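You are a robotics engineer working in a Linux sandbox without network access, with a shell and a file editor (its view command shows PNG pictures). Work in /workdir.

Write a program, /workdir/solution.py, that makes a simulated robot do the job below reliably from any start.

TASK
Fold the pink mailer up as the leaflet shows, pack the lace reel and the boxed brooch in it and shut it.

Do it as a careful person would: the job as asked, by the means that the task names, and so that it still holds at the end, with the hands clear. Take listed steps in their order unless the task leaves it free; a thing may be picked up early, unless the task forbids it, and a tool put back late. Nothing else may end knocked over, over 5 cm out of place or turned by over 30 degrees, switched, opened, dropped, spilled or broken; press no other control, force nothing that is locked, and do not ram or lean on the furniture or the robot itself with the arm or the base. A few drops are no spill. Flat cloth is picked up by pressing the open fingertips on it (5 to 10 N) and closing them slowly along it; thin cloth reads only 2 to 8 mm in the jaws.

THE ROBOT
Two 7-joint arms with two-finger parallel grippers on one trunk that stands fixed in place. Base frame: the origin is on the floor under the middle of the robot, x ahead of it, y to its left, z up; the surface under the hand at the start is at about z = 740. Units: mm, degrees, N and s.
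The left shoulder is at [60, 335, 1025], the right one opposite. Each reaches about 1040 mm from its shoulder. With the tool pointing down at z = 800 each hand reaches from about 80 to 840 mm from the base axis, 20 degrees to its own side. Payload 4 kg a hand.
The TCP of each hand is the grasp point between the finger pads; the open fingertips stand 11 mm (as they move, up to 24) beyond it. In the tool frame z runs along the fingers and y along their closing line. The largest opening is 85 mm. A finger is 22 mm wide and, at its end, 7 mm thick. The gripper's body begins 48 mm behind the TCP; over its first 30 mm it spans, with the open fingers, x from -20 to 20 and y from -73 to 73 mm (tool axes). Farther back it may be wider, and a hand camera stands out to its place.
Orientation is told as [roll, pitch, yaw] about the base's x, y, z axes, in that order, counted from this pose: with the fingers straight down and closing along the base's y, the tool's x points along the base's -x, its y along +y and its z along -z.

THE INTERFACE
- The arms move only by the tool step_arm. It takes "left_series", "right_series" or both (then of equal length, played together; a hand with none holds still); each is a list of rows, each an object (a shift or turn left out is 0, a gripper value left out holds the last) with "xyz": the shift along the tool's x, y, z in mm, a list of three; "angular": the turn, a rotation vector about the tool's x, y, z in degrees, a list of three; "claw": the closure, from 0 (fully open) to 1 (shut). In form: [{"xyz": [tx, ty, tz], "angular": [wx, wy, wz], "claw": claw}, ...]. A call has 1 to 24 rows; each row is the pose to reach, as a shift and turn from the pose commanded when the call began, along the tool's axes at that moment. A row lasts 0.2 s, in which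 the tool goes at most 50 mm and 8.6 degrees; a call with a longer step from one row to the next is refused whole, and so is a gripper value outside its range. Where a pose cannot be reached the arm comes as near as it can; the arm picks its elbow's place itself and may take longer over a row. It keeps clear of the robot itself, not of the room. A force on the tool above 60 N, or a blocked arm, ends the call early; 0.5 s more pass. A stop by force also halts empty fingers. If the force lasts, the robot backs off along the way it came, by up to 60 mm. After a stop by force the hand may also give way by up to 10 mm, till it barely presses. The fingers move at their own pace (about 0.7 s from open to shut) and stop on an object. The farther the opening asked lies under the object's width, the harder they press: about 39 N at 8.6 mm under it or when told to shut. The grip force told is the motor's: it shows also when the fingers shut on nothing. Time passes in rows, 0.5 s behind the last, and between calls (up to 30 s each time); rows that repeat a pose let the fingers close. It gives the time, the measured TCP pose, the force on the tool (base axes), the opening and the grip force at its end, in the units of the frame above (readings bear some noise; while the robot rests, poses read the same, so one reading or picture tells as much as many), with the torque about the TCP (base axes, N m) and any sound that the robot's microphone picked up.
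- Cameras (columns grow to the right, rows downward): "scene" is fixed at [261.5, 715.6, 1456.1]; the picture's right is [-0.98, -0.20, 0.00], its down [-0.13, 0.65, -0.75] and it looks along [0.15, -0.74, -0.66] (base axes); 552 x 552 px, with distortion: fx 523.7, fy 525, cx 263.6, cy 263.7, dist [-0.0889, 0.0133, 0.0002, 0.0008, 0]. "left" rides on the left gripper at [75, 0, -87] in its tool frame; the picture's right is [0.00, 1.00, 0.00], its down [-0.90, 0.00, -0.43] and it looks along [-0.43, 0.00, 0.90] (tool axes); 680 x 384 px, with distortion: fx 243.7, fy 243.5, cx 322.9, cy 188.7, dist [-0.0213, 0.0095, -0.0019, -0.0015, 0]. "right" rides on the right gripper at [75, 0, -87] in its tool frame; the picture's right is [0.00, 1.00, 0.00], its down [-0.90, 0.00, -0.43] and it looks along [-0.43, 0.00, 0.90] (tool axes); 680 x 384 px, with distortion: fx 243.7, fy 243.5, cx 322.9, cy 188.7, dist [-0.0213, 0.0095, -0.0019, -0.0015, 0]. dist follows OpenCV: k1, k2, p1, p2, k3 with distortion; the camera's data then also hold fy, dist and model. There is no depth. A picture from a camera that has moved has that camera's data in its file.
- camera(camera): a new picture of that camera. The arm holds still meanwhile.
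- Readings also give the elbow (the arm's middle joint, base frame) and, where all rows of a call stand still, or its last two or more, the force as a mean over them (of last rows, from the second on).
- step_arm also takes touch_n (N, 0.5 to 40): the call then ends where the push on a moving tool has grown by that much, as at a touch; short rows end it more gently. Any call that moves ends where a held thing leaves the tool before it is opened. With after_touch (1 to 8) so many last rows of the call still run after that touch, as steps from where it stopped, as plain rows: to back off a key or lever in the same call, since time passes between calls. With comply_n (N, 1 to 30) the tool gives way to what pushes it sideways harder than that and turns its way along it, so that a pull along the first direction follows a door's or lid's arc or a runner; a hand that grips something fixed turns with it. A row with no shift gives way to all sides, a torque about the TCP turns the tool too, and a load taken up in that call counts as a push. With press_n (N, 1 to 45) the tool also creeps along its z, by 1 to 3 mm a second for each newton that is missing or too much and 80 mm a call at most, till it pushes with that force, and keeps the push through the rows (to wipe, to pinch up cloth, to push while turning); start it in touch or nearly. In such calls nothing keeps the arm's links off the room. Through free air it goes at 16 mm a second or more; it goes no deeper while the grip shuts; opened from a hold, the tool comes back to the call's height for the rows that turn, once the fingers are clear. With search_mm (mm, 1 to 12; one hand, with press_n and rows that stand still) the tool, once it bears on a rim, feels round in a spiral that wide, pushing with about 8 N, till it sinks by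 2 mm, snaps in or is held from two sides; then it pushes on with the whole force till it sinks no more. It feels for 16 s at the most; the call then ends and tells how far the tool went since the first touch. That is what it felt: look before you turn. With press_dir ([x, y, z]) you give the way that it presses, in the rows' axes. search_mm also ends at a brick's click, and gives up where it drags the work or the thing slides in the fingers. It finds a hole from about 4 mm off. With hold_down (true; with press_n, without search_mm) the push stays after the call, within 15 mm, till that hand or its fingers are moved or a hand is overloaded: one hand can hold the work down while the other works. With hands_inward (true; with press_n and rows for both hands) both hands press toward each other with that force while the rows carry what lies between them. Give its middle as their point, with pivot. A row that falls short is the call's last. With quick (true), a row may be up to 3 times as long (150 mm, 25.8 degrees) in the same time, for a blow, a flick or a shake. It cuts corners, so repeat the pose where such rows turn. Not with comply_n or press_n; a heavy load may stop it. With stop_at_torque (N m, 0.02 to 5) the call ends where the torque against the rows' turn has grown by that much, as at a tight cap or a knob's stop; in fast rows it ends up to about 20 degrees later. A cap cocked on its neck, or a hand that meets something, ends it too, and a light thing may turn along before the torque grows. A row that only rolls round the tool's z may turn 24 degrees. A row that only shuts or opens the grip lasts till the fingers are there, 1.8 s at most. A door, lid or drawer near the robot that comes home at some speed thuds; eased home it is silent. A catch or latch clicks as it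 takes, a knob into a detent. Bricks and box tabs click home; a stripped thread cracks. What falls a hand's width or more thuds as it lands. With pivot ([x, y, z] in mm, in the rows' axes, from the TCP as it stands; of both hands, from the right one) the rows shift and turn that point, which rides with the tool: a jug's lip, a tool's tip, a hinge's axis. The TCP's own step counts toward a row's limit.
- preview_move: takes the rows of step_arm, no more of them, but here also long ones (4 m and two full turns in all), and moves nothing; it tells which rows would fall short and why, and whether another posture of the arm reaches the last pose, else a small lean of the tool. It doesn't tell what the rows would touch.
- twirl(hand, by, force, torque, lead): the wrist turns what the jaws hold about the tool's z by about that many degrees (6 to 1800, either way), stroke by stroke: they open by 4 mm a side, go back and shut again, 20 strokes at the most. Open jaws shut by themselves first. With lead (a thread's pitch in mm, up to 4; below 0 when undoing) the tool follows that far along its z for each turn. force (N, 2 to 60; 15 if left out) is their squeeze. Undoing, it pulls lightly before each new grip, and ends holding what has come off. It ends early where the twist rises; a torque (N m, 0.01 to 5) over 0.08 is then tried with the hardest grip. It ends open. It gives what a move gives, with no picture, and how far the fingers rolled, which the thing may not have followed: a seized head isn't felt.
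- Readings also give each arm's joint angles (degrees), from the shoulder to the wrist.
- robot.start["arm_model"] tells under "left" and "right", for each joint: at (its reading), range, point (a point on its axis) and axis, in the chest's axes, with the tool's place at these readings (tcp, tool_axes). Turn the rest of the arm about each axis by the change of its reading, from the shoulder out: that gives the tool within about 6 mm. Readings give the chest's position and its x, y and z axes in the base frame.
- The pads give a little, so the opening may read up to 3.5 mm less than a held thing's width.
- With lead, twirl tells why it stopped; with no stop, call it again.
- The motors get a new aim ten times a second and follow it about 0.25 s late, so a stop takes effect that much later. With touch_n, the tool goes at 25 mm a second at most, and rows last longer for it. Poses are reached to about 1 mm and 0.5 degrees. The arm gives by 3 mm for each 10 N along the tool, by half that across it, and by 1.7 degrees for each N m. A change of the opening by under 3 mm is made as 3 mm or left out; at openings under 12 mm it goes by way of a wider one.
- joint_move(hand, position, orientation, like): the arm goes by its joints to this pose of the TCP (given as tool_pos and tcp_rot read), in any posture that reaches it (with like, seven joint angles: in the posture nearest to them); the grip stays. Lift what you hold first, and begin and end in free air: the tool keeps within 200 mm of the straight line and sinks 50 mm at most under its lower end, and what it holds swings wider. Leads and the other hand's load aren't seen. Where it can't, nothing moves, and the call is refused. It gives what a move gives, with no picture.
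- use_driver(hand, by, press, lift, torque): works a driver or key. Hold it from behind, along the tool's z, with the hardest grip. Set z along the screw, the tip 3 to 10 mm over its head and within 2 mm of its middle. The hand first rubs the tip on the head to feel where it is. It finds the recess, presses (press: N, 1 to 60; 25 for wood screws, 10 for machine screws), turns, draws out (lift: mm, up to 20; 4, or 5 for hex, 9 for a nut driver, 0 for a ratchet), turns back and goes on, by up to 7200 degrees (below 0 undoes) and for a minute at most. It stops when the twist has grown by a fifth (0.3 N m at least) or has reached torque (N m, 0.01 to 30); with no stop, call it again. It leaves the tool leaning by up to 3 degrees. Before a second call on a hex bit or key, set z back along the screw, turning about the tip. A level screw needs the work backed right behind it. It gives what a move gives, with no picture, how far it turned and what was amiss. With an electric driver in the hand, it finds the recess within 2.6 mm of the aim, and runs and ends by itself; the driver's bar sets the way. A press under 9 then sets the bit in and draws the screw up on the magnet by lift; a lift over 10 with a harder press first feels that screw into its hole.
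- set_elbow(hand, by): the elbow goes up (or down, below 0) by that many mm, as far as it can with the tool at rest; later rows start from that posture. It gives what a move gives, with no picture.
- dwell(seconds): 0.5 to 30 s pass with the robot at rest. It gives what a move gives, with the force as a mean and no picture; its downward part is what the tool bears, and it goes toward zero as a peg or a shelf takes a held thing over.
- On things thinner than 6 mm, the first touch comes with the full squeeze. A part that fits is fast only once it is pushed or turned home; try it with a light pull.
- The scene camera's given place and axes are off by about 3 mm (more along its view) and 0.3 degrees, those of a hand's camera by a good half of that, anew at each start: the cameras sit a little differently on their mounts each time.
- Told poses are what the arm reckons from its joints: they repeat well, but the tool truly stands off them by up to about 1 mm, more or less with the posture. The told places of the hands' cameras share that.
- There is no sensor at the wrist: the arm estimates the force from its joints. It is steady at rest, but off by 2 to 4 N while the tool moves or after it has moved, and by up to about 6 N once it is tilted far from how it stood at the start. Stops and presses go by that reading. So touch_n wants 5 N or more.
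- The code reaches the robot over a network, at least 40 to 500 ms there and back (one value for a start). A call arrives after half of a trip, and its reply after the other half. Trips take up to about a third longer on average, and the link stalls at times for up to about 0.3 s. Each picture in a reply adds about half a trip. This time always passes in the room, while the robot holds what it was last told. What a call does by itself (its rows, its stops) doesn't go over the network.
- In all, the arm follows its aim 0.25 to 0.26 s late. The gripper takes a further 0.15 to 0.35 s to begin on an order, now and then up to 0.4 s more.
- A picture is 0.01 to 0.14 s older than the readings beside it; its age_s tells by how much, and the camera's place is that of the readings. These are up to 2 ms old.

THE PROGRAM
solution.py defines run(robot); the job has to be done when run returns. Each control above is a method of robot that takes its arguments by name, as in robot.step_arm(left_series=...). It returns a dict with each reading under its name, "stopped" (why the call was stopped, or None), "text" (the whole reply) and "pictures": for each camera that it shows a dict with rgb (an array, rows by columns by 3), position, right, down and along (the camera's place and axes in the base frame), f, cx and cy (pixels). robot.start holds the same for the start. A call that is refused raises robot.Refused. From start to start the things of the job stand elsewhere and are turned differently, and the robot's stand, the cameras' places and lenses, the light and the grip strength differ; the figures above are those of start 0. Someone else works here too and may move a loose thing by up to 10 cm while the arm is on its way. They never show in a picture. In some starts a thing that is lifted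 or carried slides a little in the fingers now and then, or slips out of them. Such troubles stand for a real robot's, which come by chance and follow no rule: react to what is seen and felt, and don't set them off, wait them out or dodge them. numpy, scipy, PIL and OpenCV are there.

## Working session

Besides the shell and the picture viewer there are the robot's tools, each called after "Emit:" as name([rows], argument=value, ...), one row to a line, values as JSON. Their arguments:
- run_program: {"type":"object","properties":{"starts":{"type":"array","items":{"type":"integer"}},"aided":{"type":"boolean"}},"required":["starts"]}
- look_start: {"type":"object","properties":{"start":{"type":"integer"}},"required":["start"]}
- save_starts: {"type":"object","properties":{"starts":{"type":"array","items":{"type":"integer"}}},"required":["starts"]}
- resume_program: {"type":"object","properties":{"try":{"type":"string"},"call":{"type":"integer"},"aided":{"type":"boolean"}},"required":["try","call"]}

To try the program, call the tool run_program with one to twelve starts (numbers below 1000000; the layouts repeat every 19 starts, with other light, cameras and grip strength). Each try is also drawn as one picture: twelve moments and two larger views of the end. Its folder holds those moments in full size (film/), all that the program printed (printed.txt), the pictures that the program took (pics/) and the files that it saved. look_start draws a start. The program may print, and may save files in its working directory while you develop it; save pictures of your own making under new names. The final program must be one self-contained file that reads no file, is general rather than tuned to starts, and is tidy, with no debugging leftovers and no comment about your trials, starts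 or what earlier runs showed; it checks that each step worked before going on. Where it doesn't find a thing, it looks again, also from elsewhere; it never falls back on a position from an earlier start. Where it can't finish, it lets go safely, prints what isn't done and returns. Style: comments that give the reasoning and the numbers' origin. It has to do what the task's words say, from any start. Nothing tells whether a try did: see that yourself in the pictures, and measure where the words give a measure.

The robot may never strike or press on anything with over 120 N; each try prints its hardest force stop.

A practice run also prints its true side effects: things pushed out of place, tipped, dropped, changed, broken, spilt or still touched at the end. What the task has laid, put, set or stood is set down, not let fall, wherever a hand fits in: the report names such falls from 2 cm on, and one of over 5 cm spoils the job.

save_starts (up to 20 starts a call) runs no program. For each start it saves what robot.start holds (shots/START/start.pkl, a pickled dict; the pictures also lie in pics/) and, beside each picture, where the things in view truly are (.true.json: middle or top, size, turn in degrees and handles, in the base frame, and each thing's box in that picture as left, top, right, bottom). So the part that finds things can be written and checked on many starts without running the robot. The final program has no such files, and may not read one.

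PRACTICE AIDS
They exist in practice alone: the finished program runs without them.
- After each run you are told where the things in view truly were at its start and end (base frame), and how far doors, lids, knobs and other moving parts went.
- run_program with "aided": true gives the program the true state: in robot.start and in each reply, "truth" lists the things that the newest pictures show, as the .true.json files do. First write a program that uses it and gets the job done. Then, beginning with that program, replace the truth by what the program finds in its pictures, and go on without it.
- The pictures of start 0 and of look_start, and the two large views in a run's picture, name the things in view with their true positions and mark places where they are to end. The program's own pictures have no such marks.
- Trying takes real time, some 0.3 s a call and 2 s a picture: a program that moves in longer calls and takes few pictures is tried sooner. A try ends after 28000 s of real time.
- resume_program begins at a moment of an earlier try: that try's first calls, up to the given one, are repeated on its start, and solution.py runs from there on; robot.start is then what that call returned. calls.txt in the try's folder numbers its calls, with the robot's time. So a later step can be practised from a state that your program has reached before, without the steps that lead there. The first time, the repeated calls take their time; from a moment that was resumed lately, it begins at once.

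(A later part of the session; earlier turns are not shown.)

View /workdir/v/s0.png

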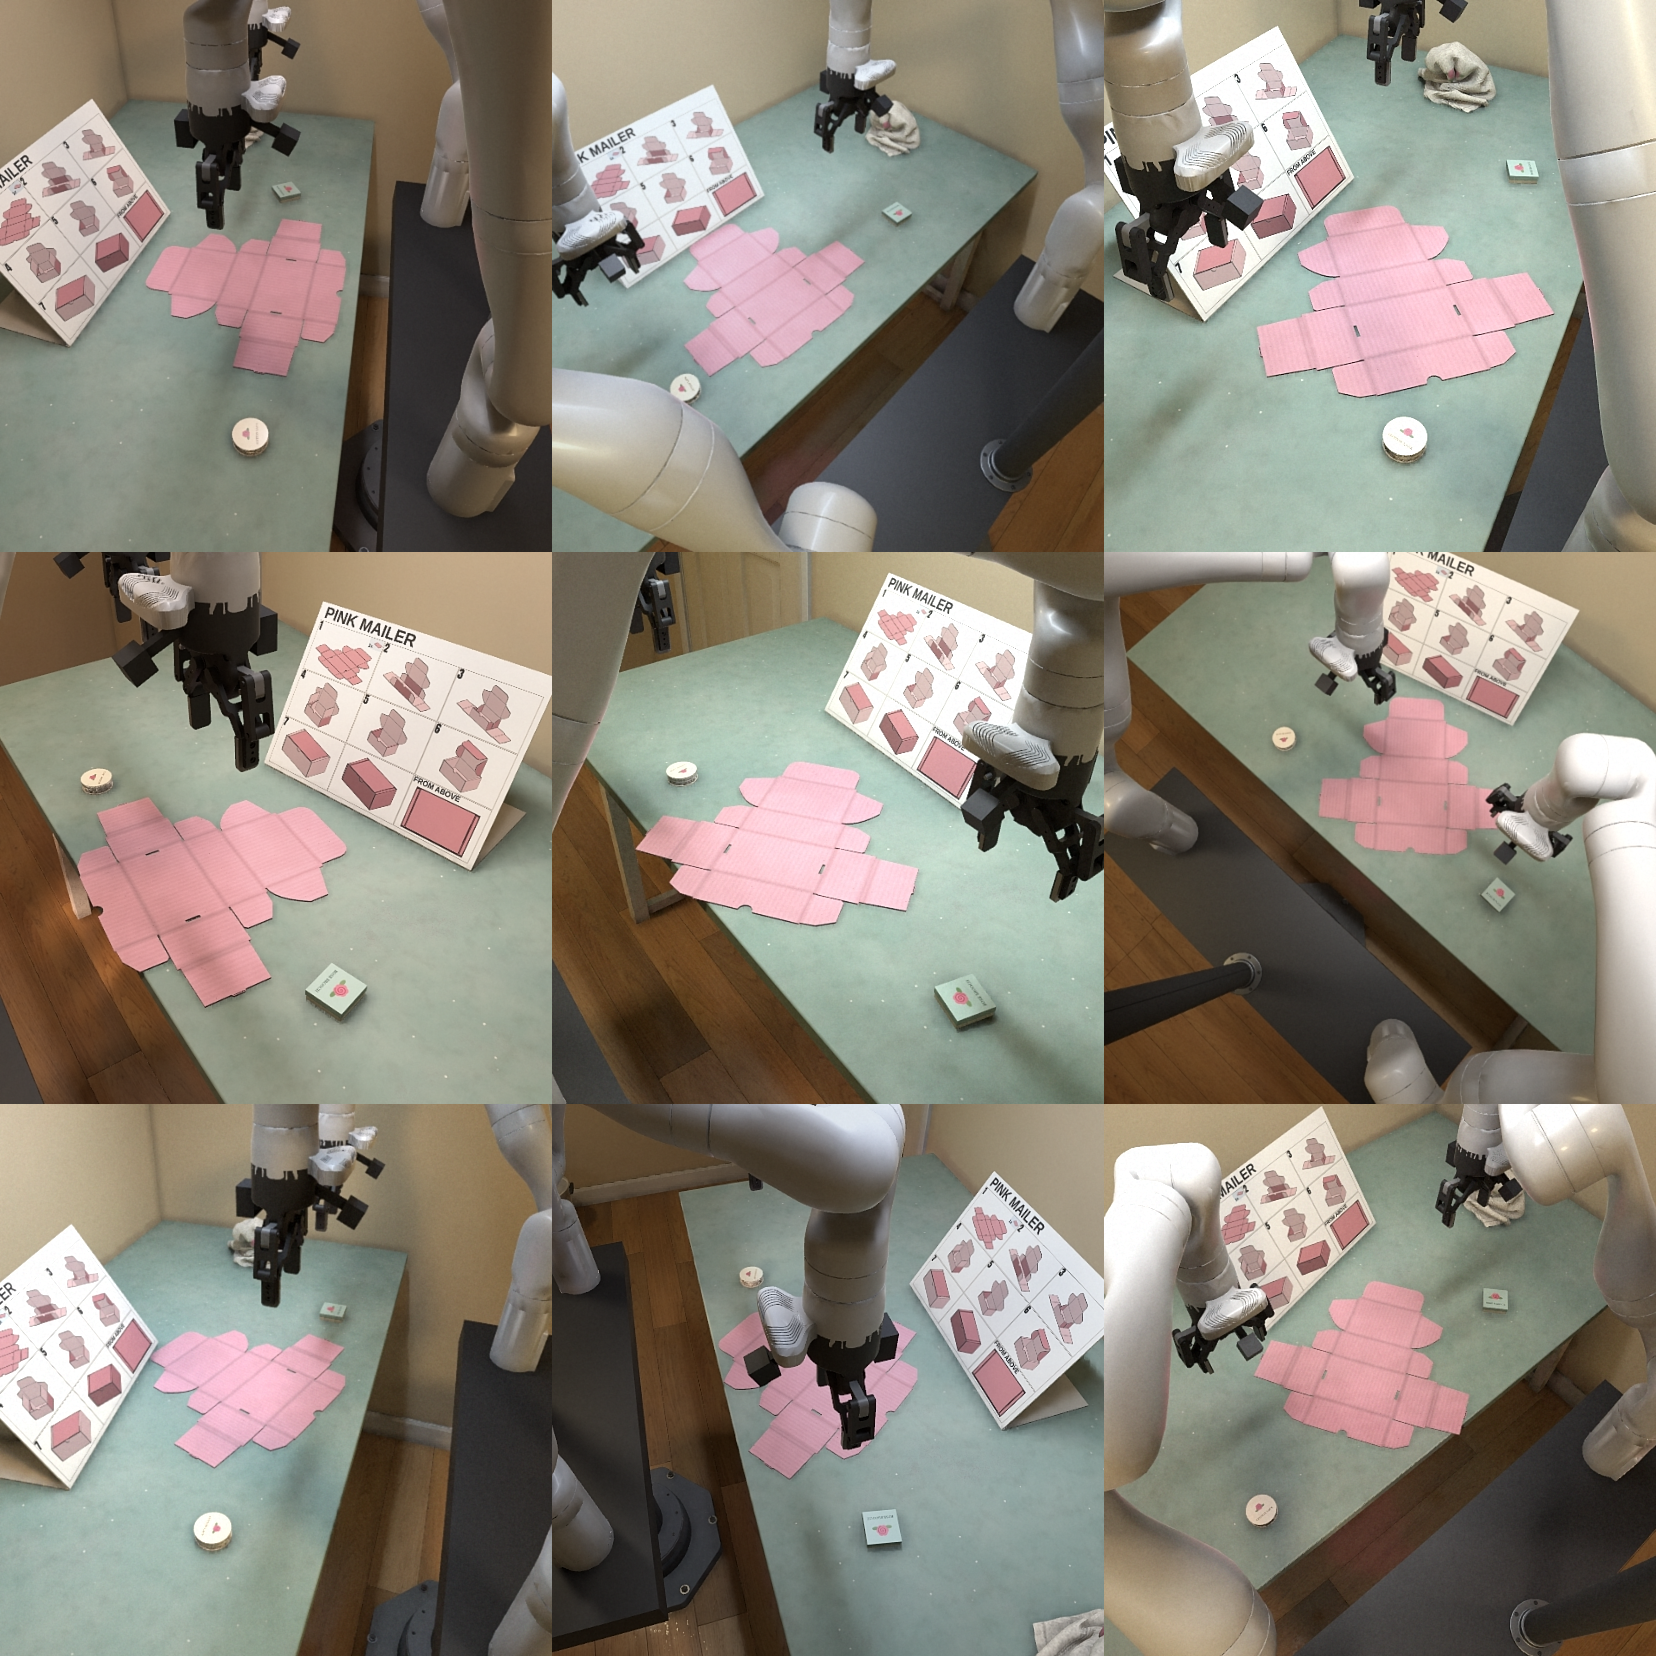

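View /workdir/v/s1.png

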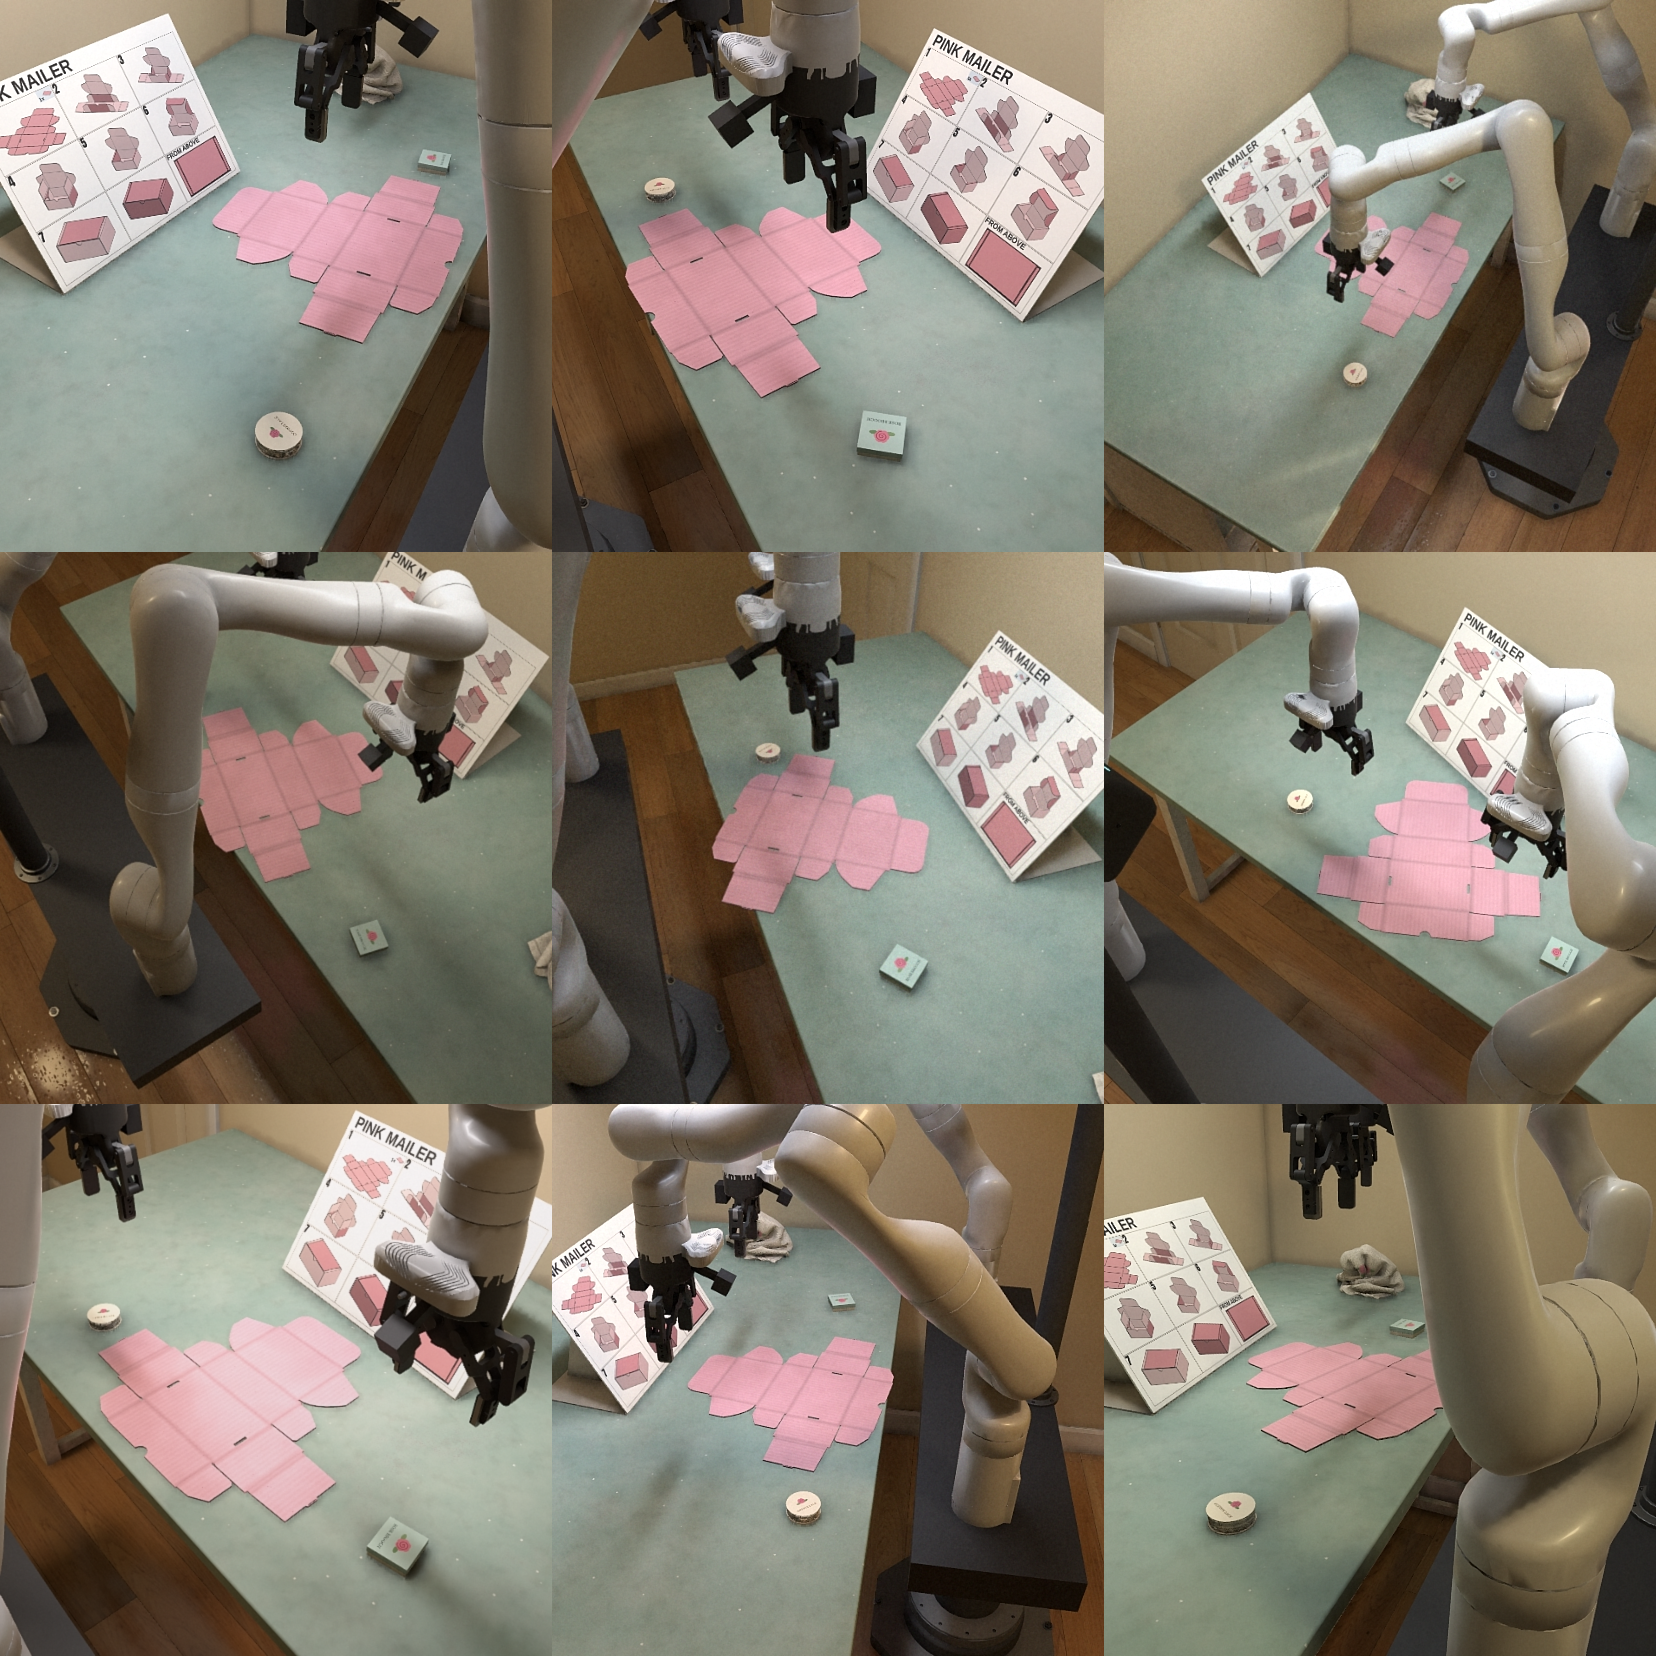

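```bash
cd /workdir; python3 -c "
import json,numpy as np,collections
A=collections.defaultdict(list)
for i in range(19):
    T={}
    for c in ('scene','left','right'):
        for t in json.load(open(f'/workdir/shots/{i}/pics/000_{c}.true.json'))['things']: T[t['name']]=t
    m=T['pink mailer']; c=np.array(m['centre']); a=np.radians(m['yaw']+90)
    R=np.array([[np.cos(a),-np.sin(a),0],[np.sin(a),np.cos(a),0],[0,0,1]])
    for n,t in T.items():
        if 'pivot' in t:
            A[n].append(np.r_[R.T@(t['centre']-c),R.T@(t['pivot']-c),R.T@np.array(t['axis']),R.T@(t['handles'][0]-c) if 'handles' in t else [0,0,0],t['shut_open']])
        elif n not in ('pink mailer','lace reel','boxed brooch','pink mailer inside'): print(i,t)
np.set_printoptions(suppress=True,precision=1,linewidth=200)
for n in sorted(A): print(n.ljust(32),len(A[n]),np.mean(A[n],0))
import pickle
for i in range(19):
    d=pickle.load(open(f'shots/{i}/start.pkl','rb')); print(i,d['left_tool_pos'],d['left_tcp_rot'],d['right_tool_pos'],d['right_tcp_rot'],d['chest position'],d['pictures']['scene']['position'],d['pictures']['left']['f'],d['pictures']['left']['rgb'].shape)
"
python3 -c "
import cv2,numpy as np
im=cv2.imread('/workdir/shots/3/pics/000_scene.png')[40:330,260:552]
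im2=cv2.imread('/workdir/shots/9/pics/000_scene.png')[20:310,0:292]
cv2.imwrite('/workdir/v/a.png',cv2.resize(np.hstack([im,im2]),None,fx=3,fy=3,interpolation=cv2.INTER_CUBIC))"
```

```text
2 {'name': 'mailer leaflet', 'centre': [737.0, -5.0, 873.0], 'size': [420.0, 193.0, 265.0], 'yaw': -94.0, 'tilt': 0, 'foot_top_z': [740.0, 1005.0], 'box': [262, 193, 603, 390]}
9 {'name': 'cream t-shirt', 'centre': [643.0, -740.0, 772.0], 'corners': [[542.0, -689.0, 744.0], [691.0, -858.0, 748.0], [742.0, -785.0, 742.0], [573.0, -641.0, 744.0]], 'top_z': 851.0, 'own_corners': [[564.0, -745.0, 741.0], [636.0, -736.0, 741.0], [693.0, -839.0, 741.0], [589.0, -664.0, 741.0]], 'lies_open': 0.21, 'neck': [727.0, -763.0, 745.0], 'box': [118, 143, 246, 273]}
16 {'name': 'mailer leaflet', 'centre': [775.0, -19.0, 873.0], 'size': [420.0, 193.0, 265.0], 'yaw': -96.0, 'tilt': 0, 'foot_top_z': [740.0, 1005.0], 'box': [205, 213, 529, 390]}
pink mailer back wall            14 [83.2  0.   0.  51.7  0.2  0.   0.  -1.   0.   0.   0.   0.  90.   0. ]
pink mailer front wall           8 [-82.4  -0.1   0.  -51.4   0.1   0.    0.    1.    0.    0.    0.    0.   90.    0. ]
pink mailer left back ear        18 [ 81.6 102.6   0.   83.7  79.8   0.    1.    0.    0.   77.8 119.3   0.   90.    0. ]
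pink mailer left front ear       16 [-81.4 102.4   0.  -83.5  79.8   0.    1.   -0.    0.  -77.6 119.3   0.   90.    0. ]
pink mailer left inner wall      18 [  0.  183.8   0.   -0.  153.    0.    1.    0.    0.    0.  207.1   0.   90.    0. ]
pink mailer left lid wing        18 [164.3  95.    0.  162.7  71.9   0.    1.    0.    0.  174.1 118.    0.   90.    0. ]
pink mailer left outer wall      18 [  0.1 114.9   0.    0.   83.3   0.    1.    0.    0.    0.    0.    0.   90.    0. ]
pink mailer left wall top        18 [  0.1 149.9   0.    0.1 146.3   0.    1.    0.    0.    0.    0.    0.   90.    0. ]
pink mailer lid                  9 [164.7   0.4   0.  114.8   0.2   0.    0.   -1.    0.    0.    0.    0.   90.    0. ]
pink mailer right back ear       15 [  81.6 -102.6    0.    83.8  -80.     0.    -1.    -0.     0.    77.8 -119.4    0.    90.     0. ]
pink mailer right front ear      8 [ -82.  -102.6    0.   -84.1  -79.6    0.    -1.     0.     0.   -78.  -119.3    0.    90.     0. ]
pink mailer right inner wall     14 [  -0.1 -183.7    0.    -0.1 -153.1    0.    -1.     0.     0.    -0.  -207.2    0.    90.     0. ]
pink mailer right lid wing       14 [ 164.3  -95.1    0.   162.8  -72.1    0.    -1.    -0.     0.   174.1 -118.1    0.    90.     0. ]
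pink mailer right outer wall     14 [   0.  -115.1    0.    -0.   -83.2    0.    -1.     0.     0.     0.     0.     0.    90.     0. ]
pink mailer right wall top       15 [  -0.1 -149.9    0.    -0.2 -146.4    0.    -1.     0.     0.     0.     0.     0.    90.     0. ]
pink mailer tuck flap            8 [242.3   0.6   0.  214.2   0.8   0.    0.   -1.    0.  262.4   0.8   0.   90.    0. ]
0 [432.0, 157.1, 1056.5] [0.0, 0.0, 0.0] [490.8, -233.7, 1031.5] [0.0, 0.0, 0.0] [-0.1, -0.1, 1024.9] [ 261.5  715.6 1456.1] 243.7 (384, 680, 3)
1 [553.8, 307.2, 981.7] [0.0, 0.0, 0.0] [507.7, -194.3, 1027.3] [0.1, -0.1, -0.1] [-0.1, 0.0, 1024.9] [  10.1  397.9 1539.7] 243.7 (384, 680, 3)
2 [546.4, 308.2, 984.9] [0.1, -0.1, 0.0] [522.8, -147.6, 1016.7] [0.1, 0.0, 0.1] [-0.0, 0.1, 1024.9] [ 162.4  658.8 1430.1] 243.7 (384, 680, 3)
3 [500.0, 213.1, 1058.5] [0.0, 0.0, 0.0] [442.4, -126.7, 1069.7] [-0.1, 0.0, 0.1] [-0.1, -0.1, 1024.7] [ 173.7 -609.7 1409.4] 243.7 (384, 680, 3)
4 [448.7, 102.0, 1042.5] [0.2, -0.1, -0.4] [564.4, -497.2, 974.3] [0.0, 0.0, 0.0] [-0.0, -0.1, 1024.6] [ 109.5 -779.1 1413. ] 243.7 (384, 680, 3)
5 [516.2, 169.2, 1000.1] [0.0, 0.0, 0.0] [499.0, -217.2, 982.6] [0.0, -0.1, 0.0] [-0.1, -0.1, 1024.7] [ 192.8 -141.  1763.1] 243.7 (384, 680, 3)
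6 [444.8, 117.4, 1081.5] [0.0, 0.1, 0.1] [472.2, -269.7, 1022.4] [0.0, 0.0, 0.0] [0.2, 0.1, 1024.8] [ 274.4  693.6 1398.3] 243.7 (384, 680, 3)
7 [451.1, 88.3, 1082.9] [0.0, 0.0, 0.1] [445.6, -405.4, 1050.4] [0.0, -0.1, 0.1] [-0.1, -0.1, 1024.8] [ 315.9 -739.9 1535.7] 243.7 (384, 680, 3)
8 [525.9, 135.5, 1001.9] [0.0, 0.0, 0.0] [528.1, -364.7, 988.9] [0.0, -0.1, 0.1] [-0.0, -0.2, 1024.7] [  65.   258.5 1651.5] 243.7 (384, 680, 3)
9 [374.3, 37.0, 1056.4] [0.0, 0.0, 0.0] [527.5, -526.9, 992.9] [0.0, 0.0, 0.0] [0.1, 0.0, 1024.7] [ 112.7  655.6 1380.6] 243.7 (384, 680, 3)
10 [520.7, 156.0, 992.9] [0.0, 0.0, 0.1] [480.5, -254.8, 1051.8] [0.0, 0.0, 0.0] [-0.1, -0.1, 1025.0] [ 235.5 -721.2 1422. ] 243.7 (384, 680, 3)
11 [501.6, 376.4, 983.5] [0.0, -0.1, 0.0] [524.4, -141.0, 994.2] [0.2, 0.0, 0.1] [0.0, -0.2, 1024.8] [  23.7 1160.7 2132.4] 243.7 (384, 680, 3)
12 [542.9, 35.0, 1063.2] [0.0, 0.0, 0.0] [478.5, -379.4, 1067.3] [0.0, 0.0, 0.0] [-0.1, 0.0, 1024.7] [ -33.9 -783.2 1918.6] 243.7 (384, 680, 3)
13 [523.2, 148.2, 1028.2] [0.0, 0.0, 0.1] [432.2, -154.3, 1071.3] [-0.1, 0.0, 0.2] [0.1, -0.2, 1024.8] [ 241.1 -707.7 1453.8] 243.7 (384, 680, 3)
14 [511.4, 184.8, 1003.2] [0.1, 0.0, 0.1] [510.9, -186.2, 1029.3] [0.1, -0.1, 0.0] [-0.1, 0.1, 1024.8] [-118.7 -387.8 1874.4] 243.7 (384, 680, 3)
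15 [455.6, 61.3, 1016.4] [0.0, 0.0, 0.0] [513.8, -445.0, 1012.2] [0.0, 0.0, 0.1] [-0.1, -0.0, 1024.9] [  82.  -697.2 1457.6] 243.7 (384, 680, 3)
16 [538.5, 320.8, 996.9] [0.1, 0.0, -0.1] [536.3, -89.8, 975.3] [0.0, -0.1, -0.1] [0.1, -0.3, 1024.6] [ 193.6 1157.  1531.6] 243.7 (384, 680, 3)
17 [375.3, -23.2, 1052.7] [0.0, 0.0, 0.0] [529.3, -428.9, 1035.2] [0.0, -0.1, 0.1] [0.2, -0.1, 1024.7] [  34.4  644.4 1151.6] 243.7 (384, 680, 3)
18 [486.9, 241.1, 1062.3] [0.0, 0.0, 0.0] [513.3, -178.1, 996.6] [0.0, 0.0, 0.0] [-0.0, -0.0, 1025.0] [  97.5   30.7 1753.6] 243.7 (384, 680, 3)
```

View /workdir/v/a.png

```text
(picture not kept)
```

```bash
cd /workdir; mkdir -p dev; cat > dev/lib0.py <<'EOF'
import numpy as np, cv2, time, os, json
from scipy.spatial.transform import Rotation as Rot
np.set_printoptions(suppress=True, precision=1, linewidth=200)
R0 = np.diag([-1., 1., -1.])
def V(*a): return np.array(a, float)
def unit(v): v=np.asarray(v,float); return v/np.linalg.norm(v)
def rx(a): return Rot.from_euler('x', a, degrees=True).as_matrix()
def ry(a): return Rot.from_euler('y', a, degrees=True).as_matrix()
def rz(a): return Rot.from_euler('z', a, degrees=True).as_matrix()
def rv(axis,a): return Rot.from_rotvec(unit(axis)*np.radians(a)).as_matrix()
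def rpy(r): return Rot.from_euler('xyz', r, degrees=True).as_matrix() @ R0
def to_rpy(R): return Rot.from_matrix(R @ R0.T).as_euler('xyz', degrees=True)
def frame(z, y):
    z=unit(z); y=np.asarray(y,float); y=unit(y-z*(y@z)); return np.c_[np.cross(y,z), y, z]
HANDS=('left','right')
class Bot:
    def __init__(s, robot):
        s.r=robot; s.last=robot.start; s.cmd={}; s.claw={}; s.T={}
        for h in HANDS: s.sync(h); s.claw[h]=None
        s.note(robot.start)
    def note(s, o):
        for t in o.get('truth',[]) or []: s.T[t['name']]=t
    def pose(s,h): return V(*s.last[h+'_tool_pos']), rpy(s.last[h+'_tcp_rot'])
    def sync(s,h): s.cmd[h]=s.pose(h)
    def force(s,h): return V(*s.last[h+'_force'])
    def rows(s, paths, **kw):
        """paths: hand -> list of (p,R,claw)"""
        n=max(len(p) for p in paths.values())
        for i in range(0,n,24):
            a={}
            end={}
            for h,path in paths.items():
                path=(list(path)+[path[-1]]*(n-len(path)))[i:i+24]
                p0,Q=s.cmd[h]; rows=[]
                for p,R,c in path:
                    row={'xyz':(Q.T@(p-p0)).tolist(),'angular':Rot.from_matrix(Q.T@R).as_rotvec(degrees=True).tolist()}
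                    if c is not None: row['claw']=float(c); s.claw[h]=c
                    rows.append(row)
                a[h+'_series']=rows; end[h]=path[-1][:2]
            s.last=s.r.step_arm(**a,**kw); s.note(s.last)
            s.cmd.update(end)
            if s.last['stopped']:
                print('  stopped:',s.last['stopped'])
                for h in paths: s.sync(h)
                return False
            if 'press_n' in kw or 'comply_n' in kw:
                for h in paths: s.sync(h)
        return True
    def go(s, left=None, right=None, mm=40., deg=8., **kw):
        """each hand: list of waypoints (p,R,claw); both lists are played together, leg by leg"""
        W={h:(w if isinstance(w,list) else [w]) for h,w in (('left',left),('right',right)) if w is not None}
        n=max(len(w) for w in W.values()); cur={h:s.cmd[h] for h in W}; out={h:[] for h in W}
        for k in range(n):
            tg={}; m=1
            for h,w in W.items():
                t=w[min(k,len(w)-1)]; p=cur[h][0] if t[0] is None else np.asarray(t[0],float); R=cur[h][1] if t[1] is None else t[1]
                d=Rot.from_matrix(cur[h][1].T@R).as_rotvec()
                tg[h]=(p,R,t[2] if len(t)>2 else None,d)
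                m=max(m,int(np.ceil(max(np.linalg.norm(p-cur[h][0])/mm,np.degrees(np.linalg.norm(d))/deg)-1e-6)))
            for h,(p,R,c,d) in tg.items():
                for j in range(1,m+1):
                    out[h].append((cur[h][0]+(p-cur[h][0])*j/m, cur[h][1]@Rot.from_rotvec(d*j/m).as_matrix(), c))
                cur[h]=(p,R)
        return s.rows(out,**kw)
    def cam(s,c):
        o=s.r.camera(camera=c); s.note(o); s.pic=o; return o['pictures'][c]
    def st(s,tag=''):
        o=s.last
        print(tag,'t=%.1f'%o['time'],' | '.join('%s p%s e%s F%s g%.1f/%.0f'%(h[0],V(*o[h+'_tool_pos']),s.pose(h)[0]-s.cmd[h][0],V(*o[h+'_force']),o[h+'_finger_gap'],o[h+'_finger_force']) for h in HANDS))
    def ang(s,tag=''):
        m=s.T.get('pink mailer',{})
        print(tag,m.get('centre'),m.get('yaw'),m.get('tilt'),{''.join(w[0] for w in n.split()[2:]):t['now'] for n,t in sorted(s.T.items()) if 'now' in t})
EOF
cat > dev/mk.sh <<'EOF'
#!/bin/bash
cd /workdir; cat dev/lib0.py "$@" > solution.py
EOF
chmod +x dev/mk.sh
cat > dev/e1.py <<'EOF'
def run(robot):
    b=Bot(robot)
    print(os.getcwd(), os.listdir('.'))
    print([a for a in dir(robot) if not a.startswith('_')])
    t=time.time()
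    b.go(left=(V(400,100,900),R0,0), right=(V(400,-330,950),R0,1))
    print(time.time()-t, b.last['text'], list(b.last.keys()), list(b.last['pictures']))
    b.cam('left'); print(b.pic['text'], list(b.pic.keys()))
    b.go(left=(V(540,60,900),R0,0)); b.cam('left')
    b.go(left=(V(400,-20,940),R0,0)); b.cam('left')
    b.go(left=(V(530,-20,960),ry(-35)@R0,0)); b.cam('left')
    b.go(left=(V(420,0,900),R0,0))
    # look at right gripper from the left camera
    b.go(left=(V(420,0,900),rx(-70)@rz(-90)@R0,0), right=(V(420,-200,850),R0,1)); b.cam('left'); b.cam('scene'); b.st()
    b.go(right=(V(420,-200,850),rz(90)@R0,1)); b.cam('left'); b.cam('scene'); b.st()
    b.go(right=(V(420,-200,850),rz(90)@R0,0)); b.cam('left'); b.cam('scene'); b.st()
    b.ang()
EOF
dev/mk.sh dev/e1.py
```

```text
(no output)
```

Emit:
run_program(starts=[0], aided=true)

```text
start 0: the program ran to its end; ended at 24 s after 18 calls; force stops 0; side effects: none; picture: runs/002_start0/film.png
truly, at the start (base frame, mm): pink mailer middle [376.0, -24.0, 741.0], turned -91.0 degrees; lace reel middle [366.0, 316.0, 749.0], turned -76.0 degrees; pink mailer inside top [380.0, -24.0, 743.0], turned -91.0 degrees; boxed brooch middle [427.0, -339.0, 749.0], turned 124.0 degrees; pink mailer right back ear middle [455.0, -128.0, 741.0], turned to 0.0 degrees (shut 90.0, open 0.0); pink mailer right inner wall middle [373.0, -208.0, 741.0], turned to -0.0 degrees (shut 90.0, open 0.0); pink mailer right lid wing middle [538.0, -122.0, 741.0], turned to 0.0 degrees (shut 90.0, open 0.0); pink mailer right wall top middle [373.0, -174.0, 741.0], turned to -0.0 degrees (shut 90.0, open 0.0); pink mailer left inner wall middle [379.0, 160.0, 741.0], turned to -0.0 degrees (shut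 90.0, open 0.0); pink mailer left wall top middle [378.0, 126.0, 741.0], turned to -0.0 degrees (shut 90.0, open 0.0); pink mailer left back ear middle [459.0, 77.0, 741.0], turned to 0.0 degrees (shut 90.0, open 0.0); pink mailer left outer wall middle [378.0, 91.0, 741.0], turned to -0.0 degrees (shut 90.0, open 0.0); pink mailer right outer wall middle [374.0, -139.0, 741.0], turned to -0.0 degrees (shut 90.0, open 0.0); pink mailer left lid wing middle [542.0, 68.0, 741.0], turned to 0.0 degrees (shut 90.0, open 0.0); pink mailer left front ear middle [296.0, 80.0, 741.0], turned to -0.0 degrees (shut 90.0, open 0.0); pink mailer back wall middle [459.0, -26.0, 741.0], turned to -0.0 degrees (shut 90.0, open 0.0)
truly, at the end (base frame, mm): pink mailer middle [376.0, -24.0, 741.0], turned -91.0 degrees; lace reel middle [366.0, 316.0, 749.0], turned -76.0 degrees; pink mailer inside top [380.0, -24.0, 743.0], turned -91.0 degrees; boxed brooch middle [427.0, -339.0, 749.0], turned 124.0 degrees; pink mailer right inner wall middle [373.0, -208.0, 741.0], turned to -0.0 degrees (shut 90.0, open 0.0); pink mailer right wall top middle [373.0, -174.0, 741.0], turned to -0.0 degrees (shut 90.0, open 0.0); pink mailer right outer wall middle [374.0, -139.0, 741.0], turned to -0.0 degrees (shut 90.0, open 0.0); pink mailer right back ear middle [455.0, -128.0, 741.0], turned to 0.0 degrees (shut 90.0, open 0.0); pink mailer back wall middle [459.0, -26.0, 741.0], turned to -0.0 degrees (shut 90.0, open 0.0); pink mailer right lid wing middle [538.0, -122.0, 741.0], turned to 0.0 degrees (shut 90.0, open 0.0); pink mailer left back ear middle [459.0, 77.0, 741.0], turned to 0.0 degrees (shut 90.0, open 0.0); pink mailer right front ear middle [292.0, -125.0, 741.0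], turned to -0.0 degrees (shut 90.0, open 0.0); pink mailer left outer wall middle [378.0, 91.0, 741.0], turned to -0.0 degrees (shut 90.0, open 0.0); pink mailer lid middle [540.0, -27.0, 741.0], turned to -0.0 degrees (shut 90.0, open 0.0); pink mailer front wall middle [293.0, -23.0, 741.0], turned to 0.0 degrees (shut 90.0, open 0.0); pink mailer left wall top middle [378.0, 126.0, 741.0], turned to -0.0 degrees (shut 90.0, open 0.0)
truly, parts that move: pink mailer right back ear turns from 90 (shut) to 0 (open) degrees: 0 at the start, 0 to 0 on the way, 0 at the end; pink mailer right inner wall turns from 90 (shut) to 0 (open) degrees: -0 at the start, -0 to -0 on the way, -0 at the end; pink mailer right lid wing turns from 90 (shut) to 0 (open) degrees: 0 at the start, 0 to 0 on the way, 0 at the end; pink mailer right wall top turns from 90 (shut) to 0 (open) degrees: -0 at the start, -0 to -0 on the way, -0 at the end; pink mailer left inner wall turns from 90 (shut) to 0 (open) degrees: -0 at the start, -0 to -0 on the way, -0 at the end; pink mailer left wall top turns from 90 (shut) to 0 (open) degrees: -0 at the start, -0 to -0 on the way, -0 at the end; pink mailer left back ear turns from 90 (shut) to 0 (open) degrees: 0 at the start, 0 to 0 on the way, 0 at the end; pink mailer left outer wall turns from 90 (shut) to 0 (open) degrees: -0 at the start, -0 to -0 on the way, -0 at the end
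/workdir/runs/002_start0 ['.link', 'solution.py', 'printed.txt', 'pics']
['Refused', 'start']
2.3051228523254395 time: 1.7
left_tool_pos: [400.4, 99.9, 899.1]
left_tcp_rot: [0.1, 0.1, 0.0]
left_force: [-2.0, 0.2, -0.7]
left_ft_torque: [0.02, -0.32, 0.12]
left_finger_gap: 85.3
left_finger_force: 0.1
left_joint angles: [9.9, 28.1, -33.9, 105.1, 19.4, 52.8, 127.3]
left_elbow: [253.1, 303.1, 1397.8]
right_tool_pos: [399.0, -330.0, 950.3]
right_tcp_rot: [-0.1, 0.0, 0.0]
right_force: [-0.7, 1.2, 1.8]
right_ft_torque: [-0.21, -0.15, -0.13]
right_finger_gap: 0.0
right_finger_force: 28.2
right_joint angles: [-48.4, 22.1, -63.1, 112.1, 23.0, 59.6, 155.0]
right_elbow: [154.8, -449.9, 1417.0]
left joints allow a turn about the tool's z of: [90.0, -360.0]
right joints allow a turn about the tool's z of: [360.0, -70.0]
chest position: [-0.1, -0.1, 1024.9]
chest axes: [[1.0, 0.0, 0.0], [0.0, 1.0, 0.0], [0.0, 0.0, 1.0]] ['stopped', 'text', 'time', 'left_tool_pos', 'left_tcp_rot', 'left_force', 'left_ft_torque', 'left_finger_gap', 'left_finger_force', 'left_joint angles', 'left_elbow', 'right_tool_pos', 'right_tcp_rot', 'right_force', 'right_ft_torque', 'right_finger_gap', 'right_finger_force', 'right_joint angles', 'right_elbow', "left joints allow a turn about the tool's z of", "right joints allow a turn about the tool's z of", 'chest position', 'chest axes', 'truth', 'pictures'] []
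taken ['stopped', 'text', 'taken', 'truth', 'pictures']
 t=14.9 l p[420.8   0.3 900. ] e[0.8 0.3 0. ] F[-0.3  1.9 -1.8] g85.3/0 | r p[ 419.3 -199.9  849.7] e[-0.7  0.1 -0.3] F[-2.3 -0.2  1.9] g0.0/28
 t=19.5 l p[421.    0.2 900. ] e[1.  0.2 0. ] F[-0.2  2.9 -1.7] g85.3/0 | r p[ 420.4 -200.   849.8] e[ 0.4  0.  -0.2] F[-1.2  0.4  0.6] g0.0/28
 t=22.6 l p[420.9   0.1 899.9] e[ 0.9  0.1 -0.1] F[-0.1  2.8 -1.3] g85.3/0 | r p[ 420.1 -200.2  849.9] e[ 0.1 -0.2 -0.1] F[-1.5  1.4  1. ] g85.3/0
 [376.0, -24.0, 741.0] -91.0 0 {'bw': -0.0, 'fw': 0.0, 'lbe': 0.0, 'lfe': -0.0, 'liw': -0.0, 'llw': 0.0, 'low': -0.0, 'lwt': -0.0, 'l': -0.0, 'rbe': 0.0, 'rfe': -0.0, 'riw': -0.0, 'rlw': 0.0, 'row': -0.0, 'rwt': -0.0, 'tf': -0.0}
```

```bash
cd /workdir/runs/002_start0; ls . pics film; cat calls.txt | cut -c1-150 | head -20; cat > /workdir/dev/mont.py <<'EOF'
import sys,cv2,numpy as np
# usage: mont.py out cols scale files...
out,cols,sc=sys.argv[1],int(sys.argv[2]),float(sys.argv[3])
ims=[]
for f in sys.argv[4:]:
    crop=None
    if ':' in f: f,c=f.split(':'); crop=list(map(int,c.split(',')))
    im=cv2.imread(f)
    if crop: im=im[crop[1]:crop[3],crop[0]:crop[2]]
    im=cv2.resize(im,None,fx=sc,fy=sc,interpolation=cv2.INTER_CUBIC if sc>1 else cv2.INTER_AREA)
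    cv2.putText(im,f.split('/')[-1][:-4],(3,14),0,0.45,(0,255,255),1)
    ims.append(im)
rows=[]
for i in range(0,len(ims),cols):
    r=ims[i:i+cols]; H=max(a.shape[0] for a in r)
    rows.append(np.hstack([np.pad(a,((0,H-a.shape[0]),(0,0),(0,0))) for a in r]))
W=max(r.shape[1] for r in rows)
cv2.imwrite(out,np.vstack([np.pad(r,((0,0),(0,W-r.shape[1]),(0,0))) for r in rows]))
EOF
python3 /workdir/dev/mont.py /workdir/v/a.png 2 1 $(ls pics/*left.png | tail -7)
```

```text
.:
calls.txt
film
film.png
pics
printed.txt
solution.py

film:
00_0s.png
01_6s.png
02_6s.png
03_11s.png
04_11s.png
05_16s.png
06_16s.png
07_20s.png
08_20s.png
09_23s.png
10_23s.png
11_24s.png

pics:
000_left.json
000_left.png
000_right.json
000_right.png
000_scene.json
000_scene.png
002_left.json
002_left.png
004_left.json
004_left.png
007_left.json
007_left.png
009_left.json
009_left.png
013_left.json
013_left.png
014_scene.json
014_scene.png
016_left.json
016_left.png
017_scene.json
017_scene.png
019_left.json
019_left.png
020_scene.json
020_scene.png
1 1.7 s step_arm
2 2.1 s camera
3 3.9 s step_arm
4 4.2 s camera
5 6.3 s step_arm
6 6.6 s camera
7 8.7 s step_arm
8 9.1 s camera
9 11.3 s step_arm
10 14.9 s step_arm
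11 15.3 s camera
12 15.8 s camera
13 19.5 s step_arm
14 19.8 s camera
15 20.3 s camera
16 22.6 s step_arm
17 22.9 s camera
18 23.4 s camera
```

View /workdir/v/a.png

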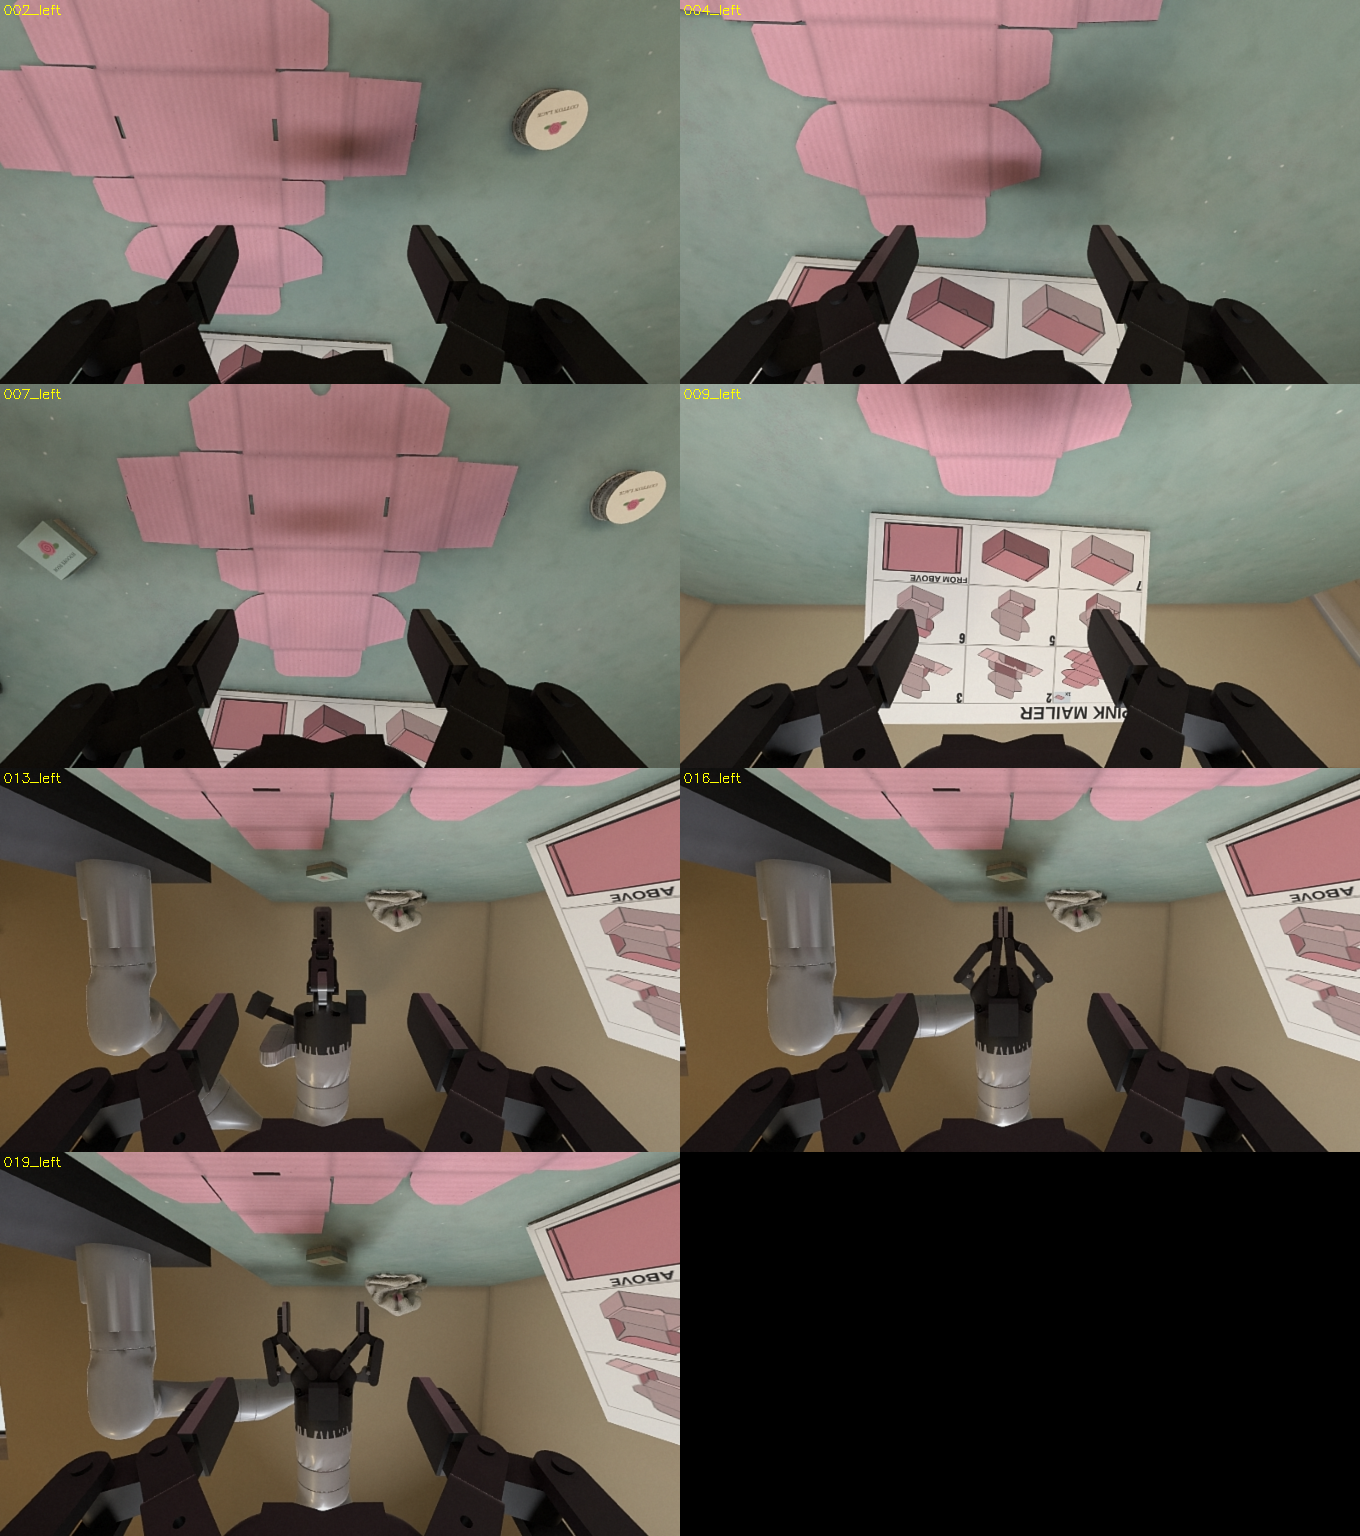

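```bash
cd /workdir; cat > dev/vis.py <<'EOF'
import cv2,json,numpy as np
def load(f):
    p=json.load(open(f[:-4]+'.json')); p['rgb']=cv2.imread(f)[:,:,::-1].copy(); return p
def proj(p,X):
    X=np.asarray(X,float); d=X-np.array(p['position']); z=d@np.array(p['along']); z=np.where(z>1,z,np.nan)
    x=d@np.array(p['right'])/z; y=d@np.array(p['down'])/z
    k1,k2,p1,p2,k3=p['dist']; r=x*x+y*y; s=1+k1*r+k2*r*r+k3*r**3
    return np.stack([p['f']*(x*s+2*p1*x*y+p2*(r+2*x*x))+p['cx'], p['fy']*(y*s+p1*(r+2*y*y)+2*p2*x*y)+p['cy']],-1)
def plane(p,o,u,v,ur,vr,s,grid=10,lab=50):
    U,W=np.meshgrid(np.arange(ur[0],ur[1],1/s),np.arange(vr[0],vr[1],1/s))
    X=np.array(o)+U[...,None]*np.array(u)+W[...,None]*np.array(v)
    q=np.nan_to_num(proj(p,X),nan=-9).astype(np.float32)
    im=cv2.remap(p['rgb'][:,:,::-1].copy(),q[...,0],q[...,1],cv2.INTER_CUBIC)
    if grid:
        for a in range(int(np.ceil(ur[0]/grid))*grid,ur[1],grid):
            for b in range(int(np.ceil(vr[0]/grid))*grid,vr[1],grid):
                cv2.circle(im,(int(round((a-ur[0])*s)),int(round((b-vr[0])*s))),2 if a%lab==0 and b%lab==0 else 1,(255,255,0) if a%lab==0 and b%lab==0 else (0,255,255),-1)
            if a%lab==0: cv2.putText(im,str(a),(int((a-ur[0])*s)-10,12),0,.4,(0,255,0),1)
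        for b in range(int(np.ceil(vr[0]/lab))*lab,vr[1],lab): cv2.putText(im,str(b),(0,int((b-vr[0])*s)+4),0,.4,(0,255,0),1)
    return im
EOF
python3 -c "
import sys; sys.path.insert(0,'dev')
from vis import *
a=np.radians(-1.2); u=[np.cos(a),np.sin(a),0]; v=[-np.sin(a),np.cos(a),0]
P='runs/002_start0/pics/'
i1=plane(load(P+'002_left.png'),[376,-24,743],u,v,(-130,120),(-10,230),3.2)
i2=plane(load(P+'004_left.png'),[376,-24,743],u,v,(90,290),(-10,230),3.2)
cv2.imwrite('v/a.png',np.hstack([i1,i2]))
def br(im): return (255*(im/255.)**0.6).astype(np.uint8)
g=[br(plane(load(P+f),[420,-200,850],[1,0,0],[0,0,-1],(-110,110),(-220,40),2.5)) for f in ('013_left.png','016_left.png','019_left.png')]
cv2.imwrite('v/b.png',np.hstack(g))
"
```

```text
(no output)
```

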